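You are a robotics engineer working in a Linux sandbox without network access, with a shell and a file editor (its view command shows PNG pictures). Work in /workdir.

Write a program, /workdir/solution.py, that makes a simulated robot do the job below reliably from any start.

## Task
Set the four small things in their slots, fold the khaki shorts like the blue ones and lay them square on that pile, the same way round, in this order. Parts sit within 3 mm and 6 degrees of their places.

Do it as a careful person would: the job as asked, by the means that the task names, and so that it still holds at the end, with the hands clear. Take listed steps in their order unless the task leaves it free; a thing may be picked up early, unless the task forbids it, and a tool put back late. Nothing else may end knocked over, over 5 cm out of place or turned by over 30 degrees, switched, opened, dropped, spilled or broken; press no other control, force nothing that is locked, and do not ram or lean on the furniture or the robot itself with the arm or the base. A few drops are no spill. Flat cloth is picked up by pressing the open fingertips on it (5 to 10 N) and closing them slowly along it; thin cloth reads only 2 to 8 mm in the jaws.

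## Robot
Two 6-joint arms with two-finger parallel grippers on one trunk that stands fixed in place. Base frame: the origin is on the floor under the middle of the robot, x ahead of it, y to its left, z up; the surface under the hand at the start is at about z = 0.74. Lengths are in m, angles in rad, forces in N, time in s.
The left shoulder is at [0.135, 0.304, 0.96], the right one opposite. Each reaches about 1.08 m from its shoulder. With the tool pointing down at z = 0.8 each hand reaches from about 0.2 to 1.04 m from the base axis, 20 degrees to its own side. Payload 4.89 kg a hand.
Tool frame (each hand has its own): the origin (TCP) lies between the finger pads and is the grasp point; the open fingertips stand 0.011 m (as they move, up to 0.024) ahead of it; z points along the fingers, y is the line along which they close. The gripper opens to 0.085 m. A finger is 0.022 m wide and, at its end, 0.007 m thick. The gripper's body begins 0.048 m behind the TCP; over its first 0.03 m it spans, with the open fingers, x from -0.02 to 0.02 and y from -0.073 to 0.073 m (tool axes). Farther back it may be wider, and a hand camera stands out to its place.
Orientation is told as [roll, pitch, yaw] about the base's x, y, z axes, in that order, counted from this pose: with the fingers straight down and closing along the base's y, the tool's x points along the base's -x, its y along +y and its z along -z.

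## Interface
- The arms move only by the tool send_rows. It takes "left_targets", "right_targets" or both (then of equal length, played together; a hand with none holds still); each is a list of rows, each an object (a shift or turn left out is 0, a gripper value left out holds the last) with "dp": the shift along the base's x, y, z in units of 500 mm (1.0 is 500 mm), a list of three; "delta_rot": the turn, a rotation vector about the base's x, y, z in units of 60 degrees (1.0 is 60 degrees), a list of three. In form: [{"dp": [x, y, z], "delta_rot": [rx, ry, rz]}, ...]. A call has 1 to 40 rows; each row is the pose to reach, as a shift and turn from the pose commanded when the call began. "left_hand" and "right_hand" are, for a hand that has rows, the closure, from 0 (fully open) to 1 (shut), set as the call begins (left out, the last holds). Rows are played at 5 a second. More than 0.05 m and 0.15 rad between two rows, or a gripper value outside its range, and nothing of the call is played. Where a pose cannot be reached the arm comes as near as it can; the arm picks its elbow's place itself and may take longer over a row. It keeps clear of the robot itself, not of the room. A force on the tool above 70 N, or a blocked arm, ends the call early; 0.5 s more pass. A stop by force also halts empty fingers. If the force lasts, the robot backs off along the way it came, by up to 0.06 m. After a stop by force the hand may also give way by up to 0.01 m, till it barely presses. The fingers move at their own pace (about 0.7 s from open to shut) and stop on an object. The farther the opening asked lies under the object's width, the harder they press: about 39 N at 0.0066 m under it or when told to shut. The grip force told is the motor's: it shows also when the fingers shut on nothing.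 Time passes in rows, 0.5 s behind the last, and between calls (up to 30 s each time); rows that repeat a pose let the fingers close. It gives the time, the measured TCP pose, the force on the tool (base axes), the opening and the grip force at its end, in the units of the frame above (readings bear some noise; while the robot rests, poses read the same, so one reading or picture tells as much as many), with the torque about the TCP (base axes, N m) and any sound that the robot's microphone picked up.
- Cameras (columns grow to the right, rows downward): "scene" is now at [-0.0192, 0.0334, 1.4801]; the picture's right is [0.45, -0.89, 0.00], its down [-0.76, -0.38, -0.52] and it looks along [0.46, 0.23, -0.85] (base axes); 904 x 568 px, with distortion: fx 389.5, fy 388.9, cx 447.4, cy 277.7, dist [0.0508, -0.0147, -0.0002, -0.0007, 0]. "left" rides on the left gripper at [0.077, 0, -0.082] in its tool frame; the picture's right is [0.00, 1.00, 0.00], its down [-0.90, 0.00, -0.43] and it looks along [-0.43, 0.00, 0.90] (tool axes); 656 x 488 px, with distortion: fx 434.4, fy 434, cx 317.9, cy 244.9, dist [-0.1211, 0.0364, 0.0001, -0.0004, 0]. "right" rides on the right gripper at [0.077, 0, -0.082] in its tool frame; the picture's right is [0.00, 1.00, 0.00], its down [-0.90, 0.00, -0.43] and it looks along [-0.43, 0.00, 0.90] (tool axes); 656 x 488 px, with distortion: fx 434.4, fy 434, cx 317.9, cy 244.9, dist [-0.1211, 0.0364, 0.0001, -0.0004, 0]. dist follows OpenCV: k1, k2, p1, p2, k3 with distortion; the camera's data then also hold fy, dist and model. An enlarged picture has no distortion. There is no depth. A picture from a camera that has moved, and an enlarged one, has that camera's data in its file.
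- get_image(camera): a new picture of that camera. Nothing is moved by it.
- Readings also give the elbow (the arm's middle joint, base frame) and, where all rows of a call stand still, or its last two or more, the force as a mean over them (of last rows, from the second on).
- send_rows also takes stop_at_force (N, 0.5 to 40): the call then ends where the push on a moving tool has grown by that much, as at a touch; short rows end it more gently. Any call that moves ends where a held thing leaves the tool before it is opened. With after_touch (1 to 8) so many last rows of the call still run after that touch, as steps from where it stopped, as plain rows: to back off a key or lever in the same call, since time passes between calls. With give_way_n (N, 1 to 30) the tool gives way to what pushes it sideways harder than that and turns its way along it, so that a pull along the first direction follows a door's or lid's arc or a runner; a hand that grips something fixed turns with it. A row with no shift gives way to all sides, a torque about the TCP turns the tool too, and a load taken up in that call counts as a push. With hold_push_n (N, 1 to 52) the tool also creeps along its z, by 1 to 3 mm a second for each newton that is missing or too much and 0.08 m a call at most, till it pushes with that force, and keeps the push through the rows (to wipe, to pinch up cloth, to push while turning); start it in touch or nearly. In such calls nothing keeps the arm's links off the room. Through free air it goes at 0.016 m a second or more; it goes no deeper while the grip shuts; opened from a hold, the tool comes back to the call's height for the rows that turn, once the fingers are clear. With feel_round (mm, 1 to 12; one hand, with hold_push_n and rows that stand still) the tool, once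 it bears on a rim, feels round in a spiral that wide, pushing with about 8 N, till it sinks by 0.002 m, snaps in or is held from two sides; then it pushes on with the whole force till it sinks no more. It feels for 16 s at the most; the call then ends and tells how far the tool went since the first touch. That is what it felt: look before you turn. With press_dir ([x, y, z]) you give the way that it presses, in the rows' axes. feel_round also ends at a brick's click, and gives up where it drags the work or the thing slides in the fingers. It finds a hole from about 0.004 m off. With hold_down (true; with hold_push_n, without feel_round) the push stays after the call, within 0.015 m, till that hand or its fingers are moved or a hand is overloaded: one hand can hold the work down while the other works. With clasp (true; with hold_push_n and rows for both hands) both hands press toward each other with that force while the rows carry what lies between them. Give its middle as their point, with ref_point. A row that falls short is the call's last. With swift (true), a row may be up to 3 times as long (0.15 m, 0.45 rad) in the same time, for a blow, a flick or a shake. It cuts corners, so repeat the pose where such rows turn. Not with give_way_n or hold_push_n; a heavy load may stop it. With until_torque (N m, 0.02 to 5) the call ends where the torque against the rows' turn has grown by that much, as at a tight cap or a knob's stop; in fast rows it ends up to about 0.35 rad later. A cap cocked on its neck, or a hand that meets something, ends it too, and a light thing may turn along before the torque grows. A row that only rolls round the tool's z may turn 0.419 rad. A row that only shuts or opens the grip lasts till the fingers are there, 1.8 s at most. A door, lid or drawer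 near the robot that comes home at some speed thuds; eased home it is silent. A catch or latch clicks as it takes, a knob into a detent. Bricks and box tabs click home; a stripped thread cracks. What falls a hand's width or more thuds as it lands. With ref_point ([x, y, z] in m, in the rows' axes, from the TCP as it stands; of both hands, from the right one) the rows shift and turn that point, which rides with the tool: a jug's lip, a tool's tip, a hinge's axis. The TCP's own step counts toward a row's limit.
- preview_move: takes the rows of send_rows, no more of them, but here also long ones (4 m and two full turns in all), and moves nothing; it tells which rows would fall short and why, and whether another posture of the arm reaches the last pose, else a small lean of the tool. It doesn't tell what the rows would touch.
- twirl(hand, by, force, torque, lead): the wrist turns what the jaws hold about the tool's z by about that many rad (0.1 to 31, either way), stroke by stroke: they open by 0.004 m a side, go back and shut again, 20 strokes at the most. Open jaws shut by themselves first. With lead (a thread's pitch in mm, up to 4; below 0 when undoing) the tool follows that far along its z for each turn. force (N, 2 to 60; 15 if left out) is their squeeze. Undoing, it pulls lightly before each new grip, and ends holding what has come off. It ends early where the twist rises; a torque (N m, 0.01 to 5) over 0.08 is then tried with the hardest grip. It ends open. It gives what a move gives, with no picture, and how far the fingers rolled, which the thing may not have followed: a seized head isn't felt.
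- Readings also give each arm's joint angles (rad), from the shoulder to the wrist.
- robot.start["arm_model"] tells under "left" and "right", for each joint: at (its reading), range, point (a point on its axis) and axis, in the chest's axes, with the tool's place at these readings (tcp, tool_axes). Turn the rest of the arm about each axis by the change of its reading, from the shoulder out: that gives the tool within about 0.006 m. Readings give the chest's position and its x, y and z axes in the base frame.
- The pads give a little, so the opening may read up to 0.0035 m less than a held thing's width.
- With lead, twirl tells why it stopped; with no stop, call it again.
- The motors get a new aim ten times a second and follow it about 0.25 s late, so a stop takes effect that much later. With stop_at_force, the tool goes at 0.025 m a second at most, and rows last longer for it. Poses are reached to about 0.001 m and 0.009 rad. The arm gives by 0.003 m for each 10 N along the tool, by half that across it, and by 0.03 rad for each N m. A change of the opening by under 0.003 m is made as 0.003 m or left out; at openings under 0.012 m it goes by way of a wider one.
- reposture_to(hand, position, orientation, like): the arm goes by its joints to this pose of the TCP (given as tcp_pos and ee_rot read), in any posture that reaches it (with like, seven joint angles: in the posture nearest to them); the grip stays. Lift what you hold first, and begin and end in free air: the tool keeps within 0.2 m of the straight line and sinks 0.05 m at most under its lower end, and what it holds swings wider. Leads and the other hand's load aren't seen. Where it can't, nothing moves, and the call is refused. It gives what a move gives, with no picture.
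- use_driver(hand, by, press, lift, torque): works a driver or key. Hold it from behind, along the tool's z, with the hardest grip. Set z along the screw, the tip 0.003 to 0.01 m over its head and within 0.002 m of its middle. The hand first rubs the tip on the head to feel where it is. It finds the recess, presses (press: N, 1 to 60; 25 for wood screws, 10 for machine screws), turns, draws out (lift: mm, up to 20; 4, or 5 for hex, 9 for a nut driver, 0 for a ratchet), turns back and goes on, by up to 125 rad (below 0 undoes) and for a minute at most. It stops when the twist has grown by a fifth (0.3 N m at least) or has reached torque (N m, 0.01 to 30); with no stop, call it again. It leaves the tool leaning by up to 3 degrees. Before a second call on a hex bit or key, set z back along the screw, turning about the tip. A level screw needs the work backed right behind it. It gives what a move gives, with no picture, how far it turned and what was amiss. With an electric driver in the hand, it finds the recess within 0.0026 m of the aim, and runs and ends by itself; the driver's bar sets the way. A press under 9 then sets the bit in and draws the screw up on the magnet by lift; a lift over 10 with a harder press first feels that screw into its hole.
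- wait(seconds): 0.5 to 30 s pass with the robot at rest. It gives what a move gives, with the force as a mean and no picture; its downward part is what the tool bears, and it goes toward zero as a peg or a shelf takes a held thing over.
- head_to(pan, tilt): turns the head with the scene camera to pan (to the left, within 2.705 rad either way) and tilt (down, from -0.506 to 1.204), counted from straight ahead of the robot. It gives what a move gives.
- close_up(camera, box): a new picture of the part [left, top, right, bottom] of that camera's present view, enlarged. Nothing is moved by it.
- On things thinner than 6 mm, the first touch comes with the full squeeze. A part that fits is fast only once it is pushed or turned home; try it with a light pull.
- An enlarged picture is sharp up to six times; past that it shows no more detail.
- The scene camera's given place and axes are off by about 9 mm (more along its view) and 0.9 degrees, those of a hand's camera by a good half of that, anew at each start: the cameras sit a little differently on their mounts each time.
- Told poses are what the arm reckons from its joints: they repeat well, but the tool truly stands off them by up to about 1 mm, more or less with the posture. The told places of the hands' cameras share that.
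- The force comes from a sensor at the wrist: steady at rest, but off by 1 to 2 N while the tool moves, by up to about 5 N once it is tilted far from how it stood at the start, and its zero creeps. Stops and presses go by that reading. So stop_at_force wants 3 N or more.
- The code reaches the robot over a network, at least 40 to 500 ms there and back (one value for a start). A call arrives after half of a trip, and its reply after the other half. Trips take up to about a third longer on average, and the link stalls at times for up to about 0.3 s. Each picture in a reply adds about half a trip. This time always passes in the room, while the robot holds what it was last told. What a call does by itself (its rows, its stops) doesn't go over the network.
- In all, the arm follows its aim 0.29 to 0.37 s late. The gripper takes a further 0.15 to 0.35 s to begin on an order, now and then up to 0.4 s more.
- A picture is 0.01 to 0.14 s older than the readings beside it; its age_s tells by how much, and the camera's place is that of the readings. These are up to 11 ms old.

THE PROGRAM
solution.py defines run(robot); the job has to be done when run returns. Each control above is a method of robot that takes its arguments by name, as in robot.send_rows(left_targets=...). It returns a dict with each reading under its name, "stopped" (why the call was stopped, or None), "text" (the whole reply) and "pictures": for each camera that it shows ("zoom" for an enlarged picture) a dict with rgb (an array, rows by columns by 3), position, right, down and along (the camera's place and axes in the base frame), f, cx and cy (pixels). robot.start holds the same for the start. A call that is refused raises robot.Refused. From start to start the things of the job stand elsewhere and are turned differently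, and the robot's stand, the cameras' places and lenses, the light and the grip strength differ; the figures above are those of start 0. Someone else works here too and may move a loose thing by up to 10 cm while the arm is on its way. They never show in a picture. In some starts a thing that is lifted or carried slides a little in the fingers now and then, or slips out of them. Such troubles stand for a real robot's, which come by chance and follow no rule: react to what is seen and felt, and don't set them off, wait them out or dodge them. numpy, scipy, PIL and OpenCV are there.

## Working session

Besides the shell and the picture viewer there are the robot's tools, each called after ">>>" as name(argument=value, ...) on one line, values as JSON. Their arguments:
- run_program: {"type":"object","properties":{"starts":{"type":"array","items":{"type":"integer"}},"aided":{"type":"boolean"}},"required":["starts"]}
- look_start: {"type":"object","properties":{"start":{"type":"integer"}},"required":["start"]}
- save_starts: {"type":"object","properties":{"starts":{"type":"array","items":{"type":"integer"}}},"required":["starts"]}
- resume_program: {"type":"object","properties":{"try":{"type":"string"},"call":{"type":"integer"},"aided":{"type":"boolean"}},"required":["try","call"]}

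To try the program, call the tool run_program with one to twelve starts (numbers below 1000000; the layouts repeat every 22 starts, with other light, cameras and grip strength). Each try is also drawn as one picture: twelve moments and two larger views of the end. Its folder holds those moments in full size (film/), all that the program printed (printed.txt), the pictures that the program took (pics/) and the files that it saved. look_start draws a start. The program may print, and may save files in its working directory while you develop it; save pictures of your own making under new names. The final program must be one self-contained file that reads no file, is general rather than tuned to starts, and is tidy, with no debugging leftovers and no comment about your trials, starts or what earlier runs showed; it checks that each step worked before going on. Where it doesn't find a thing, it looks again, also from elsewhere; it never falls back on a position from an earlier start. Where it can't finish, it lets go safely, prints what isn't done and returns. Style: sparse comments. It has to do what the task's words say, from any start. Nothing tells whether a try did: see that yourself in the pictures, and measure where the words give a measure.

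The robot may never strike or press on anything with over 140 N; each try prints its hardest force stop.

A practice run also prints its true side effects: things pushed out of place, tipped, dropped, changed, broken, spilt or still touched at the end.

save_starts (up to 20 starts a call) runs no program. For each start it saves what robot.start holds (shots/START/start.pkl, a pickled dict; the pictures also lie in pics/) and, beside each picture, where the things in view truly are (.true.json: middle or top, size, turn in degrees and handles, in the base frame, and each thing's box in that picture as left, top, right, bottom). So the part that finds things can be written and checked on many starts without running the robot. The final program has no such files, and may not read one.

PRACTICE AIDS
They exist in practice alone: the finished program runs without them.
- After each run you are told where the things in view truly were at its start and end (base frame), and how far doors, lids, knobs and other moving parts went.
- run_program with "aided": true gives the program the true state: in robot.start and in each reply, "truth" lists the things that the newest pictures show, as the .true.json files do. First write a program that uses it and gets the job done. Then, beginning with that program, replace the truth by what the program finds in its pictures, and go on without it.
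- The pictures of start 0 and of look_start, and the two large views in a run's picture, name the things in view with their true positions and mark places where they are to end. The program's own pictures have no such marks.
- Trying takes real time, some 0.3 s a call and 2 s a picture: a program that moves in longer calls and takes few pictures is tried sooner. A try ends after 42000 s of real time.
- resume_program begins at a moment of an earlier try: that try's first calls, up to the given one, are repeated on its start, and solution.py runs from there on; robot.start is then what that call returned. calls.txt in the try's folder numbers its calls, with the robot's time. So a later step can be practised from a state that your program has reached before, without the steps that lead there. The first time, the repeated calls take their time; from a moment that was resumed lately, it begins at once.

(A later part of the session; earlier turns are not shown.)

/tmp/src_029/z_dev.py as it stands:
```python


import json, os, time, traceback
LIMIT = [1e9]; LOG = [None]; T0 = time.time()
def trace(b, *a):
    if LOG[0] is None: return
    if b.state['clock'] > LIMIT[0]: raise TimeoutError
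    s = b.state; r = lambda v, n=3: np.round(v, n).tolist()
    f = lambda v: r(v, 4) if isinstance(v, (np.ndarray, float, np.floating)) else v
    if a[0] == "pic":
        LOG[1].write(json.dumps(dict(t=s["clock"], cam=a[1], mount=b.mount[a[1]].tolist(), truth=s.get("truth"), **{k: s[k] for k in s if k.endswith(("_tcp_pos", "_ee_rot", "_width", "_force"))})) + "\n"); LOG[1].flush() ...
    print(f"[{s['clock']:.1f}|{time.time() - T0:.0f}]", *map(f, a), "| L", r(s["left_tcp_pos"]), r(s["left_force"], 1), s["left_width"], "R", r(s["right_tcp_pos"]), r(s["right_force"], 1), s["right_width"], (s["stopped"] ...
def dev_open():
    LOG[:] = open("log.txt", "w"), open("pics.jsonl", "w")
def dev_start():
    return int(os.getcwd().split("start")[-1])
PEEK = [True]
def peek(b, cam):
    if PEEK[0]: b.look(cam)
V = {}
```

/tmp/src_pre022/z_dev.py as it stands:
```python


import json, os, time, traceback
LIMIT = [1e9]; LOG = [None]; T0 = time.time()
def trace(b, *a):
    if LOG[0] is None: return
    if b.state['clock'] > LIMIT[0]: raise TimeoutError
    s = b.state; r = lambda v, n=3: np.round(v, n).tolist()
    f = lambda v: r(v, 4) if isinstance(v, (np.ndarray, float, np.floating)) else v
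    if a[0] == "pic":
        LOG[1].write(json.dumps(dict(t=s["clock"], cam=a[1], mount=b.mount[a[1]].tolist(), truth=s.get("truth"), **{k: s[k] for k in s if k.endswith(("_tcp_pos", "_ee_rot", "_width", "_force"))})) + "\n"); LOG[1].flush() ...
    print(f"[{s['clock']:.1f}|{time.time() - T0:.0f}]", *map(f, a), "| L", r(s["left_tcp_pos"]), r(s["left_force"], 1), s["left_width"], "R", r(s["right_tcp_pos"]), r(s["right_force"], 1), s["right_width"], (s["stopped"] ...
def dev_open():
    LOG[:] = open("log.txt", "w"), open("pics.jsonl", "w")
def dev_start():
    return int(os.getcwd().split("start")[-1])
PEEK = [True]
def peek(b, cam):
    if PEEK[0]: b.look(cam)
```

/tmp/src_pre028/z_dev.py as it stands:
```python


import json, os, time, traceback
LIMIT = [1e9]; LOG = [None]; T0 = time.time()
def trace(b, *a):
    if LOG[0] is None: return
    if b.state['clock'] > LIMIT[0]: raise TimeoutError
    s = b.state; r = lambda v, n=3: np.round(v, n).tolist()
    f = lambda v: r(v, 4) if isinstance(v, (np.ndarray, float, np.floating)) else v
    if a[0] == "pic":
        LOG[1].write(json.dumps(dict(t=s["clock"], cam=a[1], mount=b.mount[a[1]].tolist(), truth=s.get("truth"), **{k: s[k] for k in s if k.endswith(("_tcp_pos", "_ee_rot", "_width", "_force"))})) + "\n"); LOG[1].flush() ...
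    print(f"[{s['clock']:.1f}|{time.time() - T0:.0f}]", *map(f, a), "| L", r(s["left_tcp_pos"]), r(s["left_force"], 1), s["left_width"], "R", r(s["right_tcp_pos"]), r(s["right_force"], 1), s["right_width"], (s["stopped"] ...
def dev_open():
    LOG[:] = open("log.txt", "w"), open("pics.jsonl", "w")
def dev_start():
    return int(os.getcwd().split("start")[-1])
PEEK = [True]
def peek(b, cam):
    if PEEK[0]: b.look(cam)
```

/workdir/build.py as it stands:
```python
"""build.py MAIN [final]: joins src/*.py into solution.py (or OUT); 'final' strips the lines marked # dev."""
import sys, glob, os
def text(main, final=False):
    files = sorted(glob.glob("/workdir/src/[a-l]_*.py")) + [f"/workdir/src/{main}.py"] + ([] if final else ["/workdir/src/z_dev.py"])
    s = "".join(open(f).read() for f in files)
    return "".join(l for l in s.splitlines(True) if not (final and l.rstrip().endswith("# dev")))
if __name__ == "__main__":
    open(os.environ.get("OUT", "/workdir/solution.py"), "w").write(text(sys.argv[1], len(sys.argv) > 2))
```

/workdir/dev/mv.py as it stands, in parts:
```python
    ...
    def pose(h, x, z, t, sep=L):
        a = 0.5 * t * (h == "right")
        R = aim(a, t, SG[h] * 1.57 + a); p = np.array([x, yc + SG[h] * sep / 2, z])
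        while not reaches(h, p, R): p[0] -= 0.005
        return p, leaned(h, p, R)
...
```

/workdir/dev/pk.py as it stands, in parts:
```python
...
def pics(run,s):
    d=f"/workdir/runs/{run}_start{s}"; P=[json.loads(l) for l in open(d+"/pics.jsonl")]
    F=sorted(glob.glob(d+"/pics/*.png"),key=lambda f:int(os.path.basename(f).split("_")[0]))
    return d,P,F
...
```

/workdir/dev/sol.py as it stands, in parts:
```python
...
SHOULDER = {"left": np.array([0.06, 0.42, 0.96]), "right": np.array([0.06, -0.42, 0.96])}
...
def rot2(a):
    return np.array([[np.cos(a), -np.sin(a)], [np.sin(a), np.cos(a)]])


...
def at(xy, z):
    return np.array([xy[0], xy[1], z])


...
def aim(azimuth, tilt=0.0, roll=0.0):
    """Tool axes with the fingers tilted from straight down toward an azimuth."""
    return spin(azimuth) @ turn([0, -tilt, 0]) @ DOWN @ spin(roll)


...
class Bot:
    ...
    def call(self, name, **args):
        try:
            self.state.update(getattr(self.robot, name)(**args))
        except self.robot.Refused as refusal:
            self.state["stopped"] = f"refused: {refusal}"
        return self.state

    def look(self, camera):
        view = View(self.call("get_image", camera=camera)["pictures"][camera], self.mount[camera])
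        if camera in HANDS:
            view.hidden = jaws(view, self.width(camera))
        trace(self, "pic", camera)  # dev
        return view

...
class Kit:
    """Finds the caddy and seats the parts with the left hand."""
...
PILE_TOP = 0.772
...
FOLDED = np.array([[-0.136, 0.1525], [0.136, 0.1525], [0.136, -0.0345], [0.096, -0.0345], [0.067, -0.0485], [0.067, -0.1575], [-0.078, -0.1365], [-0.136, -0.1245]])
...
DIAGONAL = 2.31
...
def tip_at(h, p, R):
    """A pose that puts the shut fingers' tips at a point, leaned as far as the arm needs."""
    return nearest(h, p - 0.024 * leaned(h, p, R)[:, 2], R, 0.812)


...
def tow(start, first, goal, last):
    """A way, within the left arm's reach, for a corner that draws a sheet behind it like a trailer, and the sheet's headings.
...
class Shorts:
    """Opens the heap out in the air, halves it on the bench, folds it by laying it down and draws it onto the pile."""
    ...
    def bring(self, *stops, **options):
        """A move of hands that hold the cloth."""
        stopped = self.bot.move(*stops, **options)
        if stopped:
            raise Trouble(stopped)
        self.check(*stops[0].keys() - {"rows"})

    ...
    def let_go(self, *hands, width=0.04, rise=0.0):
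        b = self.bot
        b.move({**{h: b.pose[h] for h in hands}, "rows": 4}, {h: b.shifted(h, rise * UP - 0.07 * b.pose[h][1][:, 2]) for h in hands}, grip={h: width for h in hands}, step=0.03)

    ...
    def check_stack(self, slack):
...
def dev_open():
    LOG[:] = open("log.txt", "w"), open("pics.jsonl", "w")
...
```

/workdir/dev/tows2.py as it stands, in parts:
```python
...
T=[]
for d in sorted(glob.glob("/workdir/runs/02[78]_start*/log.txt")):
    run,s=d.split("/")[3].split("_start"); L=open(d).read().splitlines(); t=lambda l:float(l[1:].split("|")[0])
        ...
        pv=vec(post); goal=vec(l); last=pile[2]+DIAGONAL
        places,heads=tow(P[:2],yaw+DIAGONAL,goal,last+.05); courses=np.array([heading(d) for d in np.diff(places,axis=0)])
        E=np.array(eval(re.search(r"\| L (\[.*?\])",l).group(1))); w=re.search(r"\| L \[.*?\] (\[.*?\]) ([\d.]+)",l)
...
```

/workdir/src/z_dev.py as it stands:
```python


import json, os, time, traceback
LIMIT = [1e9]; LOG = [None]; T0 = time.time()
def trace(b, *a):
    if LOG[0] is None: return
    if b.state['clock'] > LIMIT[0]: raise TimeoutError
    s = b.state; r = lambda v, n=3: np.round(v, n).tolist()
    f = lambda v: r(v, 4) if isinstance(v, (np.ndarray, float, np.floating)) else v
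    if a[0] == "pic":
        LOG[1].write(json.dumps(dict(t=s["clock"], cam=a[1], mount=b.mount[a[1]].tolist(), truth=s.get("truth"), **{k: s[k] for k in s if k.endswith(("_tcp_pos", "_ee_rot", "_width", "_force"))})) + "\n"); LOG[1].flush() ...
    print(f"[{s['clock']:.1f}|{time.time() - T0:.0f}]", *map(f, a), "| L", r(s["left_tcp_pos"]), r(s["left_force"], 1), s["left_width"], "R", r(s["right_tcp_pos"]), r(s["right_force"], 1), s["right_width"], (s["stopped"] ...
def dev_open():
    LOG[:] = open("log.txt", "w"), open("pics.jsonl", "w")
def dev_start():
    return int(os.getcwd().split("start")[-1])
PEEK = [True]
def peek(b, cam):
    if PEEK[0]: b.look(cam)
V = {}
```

```bash
cd /workdir; cat src/a_core.py
```

```text
"""Seats four small parts in their caddy, then folds the khaki shorts and lays them on the blue pile."""
from itertools import product

import cv2
import numpy as np
from scipy.ndimage import label
from scipy.optimize import least_squares
from scipy.spatial.transform import Rotation as Rot

HANDS = ("left", "right")
SIDE = {"left": 1, "right": -1}
OTHER = {"left": "right", "right": "left"}
SHOULDER = {"left": np.array([0.06, 0.42, 0.96]), "right": np.array([0.06, -0.42, 0.96])}
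DOWN = np.diag([-1.0, 1.0, -1.0])
UP = np.array([0.0, 0.0, 1.0])
LENS = np.array([0.077, 0, -0.082])
LENS_AXES = np.array([[0, -0.902, -0.431], [1, 0, 0], [0, -0.431, 0.902]])
FAST = dict(step=0.12, swing=0.36)
TABLE = 0.74


class Trouble(Exception):
    pass


# ---------------------------------------------------------------- geometry

def unit(v):
    return np.asarray(v) / np.linalg.norm(v)


def rot2(a):
    return np.array([[np.cos(a), -np.sin(a)], [np.sin(a), np.cos(a)]])


def heading(v):
    return np.arctan2(v[1], v[0])


def at(xy, z):
    return np.array([xy[0], xy[1], z])


def turn(v):
    return Rot.from_rotvec(v).as_matrix()


def spin(a):
    return turn([0, 0, a])


def rotvec(R):
    return Rot.from_matrix(R).as_rotvec()


def angle(Ra, Rb):
    return np.linalg.norm(rotvec(Rb @ Ra.T))


def blend(Ra, Rb, s):
    return turn(rotvec(Rb @ Ra.T) * s) @ Ra


def beyond(a, b, rows):
    """Whether two poses lie farther apart than so many plain rows."""
    return np.linalg.norm(b[0] - a[0]) > 0.05 * rows or angle(a[1], b[1]) > 0.15 * rows


def aim(azimuth, tilt=0.0, roll=0.0):
    """Tool axes with the fingers tilted from straight down toward an azimuth."""
    return spin(azimuth) @ turn([0, -tilt, 0]) @ DOWN @ spin(roll)


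def fingertip(width):
    return np.interp(width, [0.02, 0.043, 0.06, 0.075, 0.085], [0.025, 0.0235, 0.0205, 0.016, 0.012])


def closure(width):
    return float(np.clip(1 - width / 0.085, 0, 1))


def posture(h, p, R):
    """The arm's stretch (0.817 at most), azimuth and last joint's angle at a pose."""
    w = np.asarray(p) - 0.242 * R[:, 2] - SHOULDER[h]
    azimuth = heading(w) + SIDE[h] * np.arcsin(min(1, 0.134 / np.hypot(w[0], w[1])))
    axis = unit(np.cross(R[:, 2], [-np.sin(azimuth), np.cos(azimuth), 1e-6]))
    w = w - 0.1 * axis
    return np.hypot(w[:2] @ rot2(azimuth)[:, 0], w[2]), azimuth, np.arctan2(np.cross(axis, R[:, 0]) @ R[:, 2], -axis @ R[:, 0])


def outward(azimuth, a):
    return turn(a * np.array([np.sin(azimuth), -np.cos(azimuth), 0]))


def leaned(h, p, R):
    """R, leaned outward as far as the arm needs to reach p."""
    azimuth = posture(h, p, R)[1]
    return min((outward(azimuth, a) @ R for a in np.arange(0, 1.5, 0.04)), key=lambda Q: max(0.8, posture(h, p, Q)[0]))


def pitched(h, p, R):
    """R, turned about the line along which the jaws close as far as the arm needs to reach p."""
    return min((R @ turn([0, a, 0]) for a in sorted(np.arange(-0.8, 0.81, 0.04), key=abs)), key=lambda Q: max(0.8, posture(h, p, Q)[0]))


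def nearest(h, p, R, limit=0.803):
    """The pose, leaned and then drawn in toward the shoulder till the arm reaches it."""
    Q = leaned(h, p, R)
    while posture(h, p, Q)[0] > limit:
        p = p - 0.002 * unit(at(p - SHOULDER[h], 0))
    return p, Q


def reined(h, p, R):
    """The pose, shifted toward the shoulder if the arm is too short for it."""
    while posture(h, p, R)[0] > 0.813:
        p = p - 0.002 * unit((p - 0.242 * R[:, 2] - SHOULDER[h]) * [1, 1, p[2] > 1])
    return p, R


def reaches(h, p, R):
    stretch, _, wrist = posture(h, p, R)
    return 0.2 < stretch <= 0.803 and abs(wrist) < 2.8


def eye(h, target, distance, swivel=0.0, slant=0.44):
    """A pose from which the hand's camera looks at a point."""
    azimuth = heading(target - SHOULDER[h])
    poses = []
    for a in np.arange(0, 1.2, 0.04):
        R = outward(azimuth, a) @ aim(azimuth + swivel, slant - 0.44)
        poses.append((target - R @ (LENS + distance * LENS_AXES[:, 2]), R))
    return min(poses, key=lambda pose: max(0.79, posture(h, *pose)[0]))


def parked(h):
    return np.array([0.42, 0.6 * SIDE[h], 1.13]), aim(0.3 * SIDE[h])


# ---------------------------------------------------------------- the robot

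class Bot:
    def __init__(self, robot):
        self.robot = robot
        self.state = dict(robot.start)
        self.pose = {h: self.measured(h) for h in HANDS}
        self.mount = {camera: np.zeros(6) for camera in HANDS + ("scene",)}

    def measured(self, h):
        return np.array(self.state[h + "_tcp_pos"], float), Rot.from_euler("xyz", self.state[h + "_ee_rot"]).as_matrix() @ DOWN

    def width(self, h):
        return self.state[h + "_width"]

    def call(self, name, **args):
        try:
            self.state.update(getattr(self.robot, name)(**args))
        except self.robot.Refused as refusal:
            self.state["stopped"] = f"refused: {refusal}"
        return self.state

    def look(self, camera):
        view = View(self.call("get_image", camera=camera)["pictures"][camera], self.mount[camera])
        if camera in HANDS:
            view.hidden = jaws(view, self.width(camera))
        trace(self, "pic", camera)  # dev
        return view

    def rows(self, h, start, goal, step, swing, least=1, ease=False):
        """Poses from start to goal; a long roll goes the way that the last joint allows."""
        (p, R), (q, Q) = start, goal
        a, b = posture(h, p, R)[2], posture(h, q, Q)[2]
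        if abs(b - a) < 2.5:
            a = b = 0
        R, Q = R @ spin(a), Q @ spin(b)
        n = int(max(least, np.ceil(max(np.linalg.norm(q - p) / step, (angle(R, Q) + abs(b - a)) / swing) - 1e-6)))
        shares = np.arange(1, n + 1) / n
        if ease:
            shares -= np.sin(2 * np.pi * shares) / (2 * np.pi)
        return [reined(h, p + (q - p) * s, blend(R, Q, s) @ spin(-a - (b - a) * s)) for s in shares]

    def move(self, *stops, step=0.045, swing=0.14, rows=1, rest=0, grip=None, ease=False, **options):
        """Takes the hands through the stops, each a dict of poses. Returns why it was stopped, if it was."""
        paths = {h: [self.pose[h]] for h in HANDS if h in stops[0]}
        for stop in stops:
            legs = lambda n: {h: self.rows(h, paths[h][-1], stop[h], step, swing, n, ease) for h in paths}
            for h, leg in legs(max(map(len, legs(stop.get("rows", rows)).values()))).items():
                paths[h] += leg
        return self.play({h: path[1:] + path[-1:] * rest for h, path in paths.items()}, grip, **options)

    def row(self, h, p, R):
        p0, R0 = self.pose[h]
        return {"dp": ((p - p0) / 0.5).tolist(), "delta_rot": (rotvec(R @ R0.T) / (np.pi / 3)).tolist()}

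    def preview(self, *stops):
        return self.robot.preview_move(**{h + "_targets": [self.row(h, *stop[h]) for stop in stops] for h in stops[0]})["text"]

    def clear(self, h, p, R):
        """Whether the arm gets to a pose without meeting the robot itself."""
        return "would meet" not in self.preview({h: (p, R @ spin(posture(h, p, R)[2]))})

    def play(self, paths, grip=None, **options):
        """Sends the rows. A row that falls short ends a call; if it was nearly reached, the rest is sent anew."""
        stopped, detours = None, 0
        while all(paths.values()) and not stopped:
            count = min(next((i for i, (_, R) in enumerate(path[:40]) if angle(self.pose[h][1], R) > 2.8), min(len(path), 40)) for h, path in paths.items())
            args = {h + "_hand": closure(width) for h, width in (grip or {}).items()}
            for h, path in paths.items():
                args[h + "_targets"] = [self.row(h, *pose) for pose in path[:count]]
                if any(beyond(a, b, 0.98) for a, b in zip([self.pose[h]] + path, path[:count])):
                    args["swift"] = True
            stopped = self.call("send_rows", **args, **options)["stopped"]
            got = {h: self.measured(h) for h in paths}
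            misses = np.max([[max(np.linalg.norm(p - got[h][0]), 0.1 * angle(R, got[h][1])) for p, R in path[:count]] for h, path in paths.items()], 0)
            arrived = misses[-1] < 0.008 and not stopped and "hold_push_n" not in options
            self.pose.update({h: path[count - 1] for h, path in paths.items()} if arrived else got)
            if not (arrived or stopped or options):
                count, stopped = 1 + misses.argmin(), "out of reach" if misses.min() > 0.04 else None
                trace(self, "ASTRAY", count, len(misses), misses.min(), self.state["text"][self.state["text"].find("short") - 30:][:200].replace("\n", " "))  # dev
            elif "short" in self.state["text"].replace("shorts", ""): trace(self, "SHORT", self.state["text"][self.state["text"].find("short") - 30:][:200].replace("\n", " "))  # dev
            if stopped and "stop_at_force" not in options: trace(self, "STOPPED", stopped)  # dev
            paths, grip = {h: path[count:] for h, path in paths.items()}, None
            if detours < 3 and any(path and beyond(self.pose[h], path[0], 2.9) for h, path in paths.items()):
                paths = {h: self.rows(h, self.pose[h], path[0], 1, 9, 2) + path[1:] for h, path in paths.items()}
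                detours += 1
        return stopped

    def go(self, h, *poses, grip=None, **options):
        return self.move(*({h: pose} for pose in poses), grip=None if grip is None else {h: grip}, **options)

    def shifted(self, h, by):
        return self.pose[h][0] + by, self.pose[h][1]

    def jaw(self, h, width, **options):
        return self.go(h, self.pose[h], grip=width, rows=3, **options)
```

```bash
cd /workdir
python3 - <<'E'
import json
P=[json.loads(l) for l in open("runs/029_start173/pics.jsonl")]
p=[p for p in P if 320<p["t"]<335][0]; print(p["mount"])
print([ (o["name"],o.get("centre"),o.get("yaw")) for o in P[3]["truth"] if "slotted" in o["name"]])
E
cat > src/m_tow.py <<'E'


def slabs(b):
    T = sorted([t for t in b.state.get("truth") or [] if "folded" in t["name"]], key=lambda t: -t.get("middle", t.get("centre"))[2])
    return [np.round(np.r_[1000 * np.array(t.get("middle", t.get("centre")))[:2], t.get("turn", t.get("yaw"))]).astype(int).tolist() for t in T]


def draw(self, yaw, crawl=3, chunk=0, high=0.09, knee=0.85, lag=None):
    b, h = self.bot, "left"
    start, last = b.pose[h][0] + 0.024 * b.pose[h][1][:, 2], self.pile[2] + DIAGONAL
    goal = self.pile[:2] + rot2(self.pile[2]) @ FOLDED[0] - 0.035 * rot2(last)[:, 0]
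    lag = 0.3 * (self.pile[2] - yaw) - 0.19 if lag is None else lag
    places, headings = tow(start[:2], yaw + DIAGONAL, goal, last + lag)
    heights = np.interp(np.linspace(0, 1, len(places)), [0, 0.15, knee, 1], [start[2], PILE_TOP + high, PILE_TOP + high, PILE_TOP + 0.02])
    tilts = 0.6 * np.clip((1.05 - np.linalg.norm(places - SHOULDER[h][:2], axis=1)) / 0.1, 0.15, 1)
    stops = [{h: tip_at(h, at(xy, z), aim(ahead + np.pi, tilt, -1.57)), "rows": crawl if np.linalg.norm(xy - self.pile[:2]) < 0.24 else 1}
             for xy, z, ahead, tilt in zip(places, heights, headings, tilts)]
    if chunk:
        b.call("head_to", pan=1.0, tilt=0.62)
        cuts = [1] + list(range(14, 25, chunk)) + [25]
        for i, j in zip(cuts, cuts[1:]):
            if j > i:
                self.bring(*stops[i:j], step=0.04)
                b.look("scene")
                print(j - 1, np.round(1000 * np.linalg.norm(places[j - 1] - goal)), slabs(b), np.round(b.state["left_force"], 1))
    else:
        self.bring(*stops[1:], step=0.04)
    b.look(h)
    print("drawn", slabs(b), np.round(b.state["left_force"], 1))
    self.let_go(h, width=0.035, rise=0.03)
    self.last = self.pile[:2]


def run(robot):
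    dev_open()
    b = Bot(robot)
    b.mount["left"] = np.array(MOUNT)
    kit = Kit(b); kit.caddy = np.array(CADDY); kit.edge = -0.272
    s = Shorts(b, kit); s.pile = np.array([0.5179, 0.9307, -0.1896])
    try:
        draw(s, -0.7974, **EXP)
        s.check_stack(0.03)
    except Trouble as t:
        print(t)
    print("end", slabs(b))
    print(*[l.split("| L")[0] for l in open("log.txt") if "pack" in l or "edges" in l or "STOP" in l or "ASTRAY" in l], sep="\n")


MOUNT = [0, 0, 0, 0, 0, 0]
CADDY = [0.573, 0.08, 0]
EXP = dict()
E
```

```text
[0.0033051159640066275, 0.00572163982721739, 0.008309257262427306, 0.006934959449434606, -0.004638834549473837, -0.0046816074412374]
[('slotted caddy', [0.523, 0.08, 0.759], -90.0)]
```

```bash
cd /workdir; sed -i 's/^MOUNT = .*/MOUNT = [0.0033, 0.0057, 0.0083, 0.0069, -0.0046, -0.0047]/; s/^CADDY = .*/CADDY = [0.523, 0.08, 0]/' src/m_tow.py; python3 build.py m_tow; python3 -c "
import solution as s, numpy as np
print(s.EXP)"
```

```text
{}
```

>>> resume_program(try="029_start173", call=191, aided=true)

```text
start 173: the program ran to its end; ended at 357 s after 6 calls; force stops 0; side effects: none; picture: runs/030_start173/film.png
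truly, at the start (base frame, m): sorting magnet middle [0.409, 0.02, 0.762], turned -78.0 degrees; yellow chalk middle [0.405, 0.184, 0.761], turned -21.0 degrees; insulating tape middle [0.359, 0.108, 0.761], turned 62.0 degrees; rubbing stone middle [0.315, 0.2, 0.76], turned 52.0 degrees; khaki work shorts middle [0.381, -0.189, 0.775], its own corners (two of the hem, then the upper outer ends) [[0.373, -0.238, 0.741], [0.493, -0.216, 0.741], [0.49, -0.108, 0.744], [0.34, -0.1, 0.743]], the middle of its top edge [0.451, -0.159, 0.741], 18% lying open; slotted caddy middle [0.523, 0.08, 0.759], turned -90.0 degrees; small board middle [0.445, 0.08, 0.746], turned -90.0 degrees
truly, at the end (base frame, m): khaki work shorts middle [0.491, 0.953, 0.781], its own corners (two of the hem, then the upper outer ends) [[0.512, 0.784, 0.783], [0.543, 0.797, 0.786], [0.619, 0.853, 0.776], [0.612, 0.87, 0.791]], the middle of its top edge [0.665, 1.026, 0.793], 31% lying open; folded work shorts middle [0.517, 0.928, 0.764], turned -100.0 degrees; folded work shorts middle [0.513, 0.937, 0.748], turned -102.0 degrees
drawn [[517, 928, -100], [513, 937, -102]] [ 1.4 -1.1  2.3]
end [[517, 928, -100], [513, 937, -102]]
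[356.3|3582] pack [0.5022, 0.9245, -0.2794] 0.0045 [0.0089, -0.0169] 0.0061 -0.0228 0.0 True 
[356.3|3582] edges [0.0175, -0.0106, -0.0032, 0.0041] [-0.0157, -0.0062, -0.0898] [0.0089, -0.0169] [0.0, 0.0]
```

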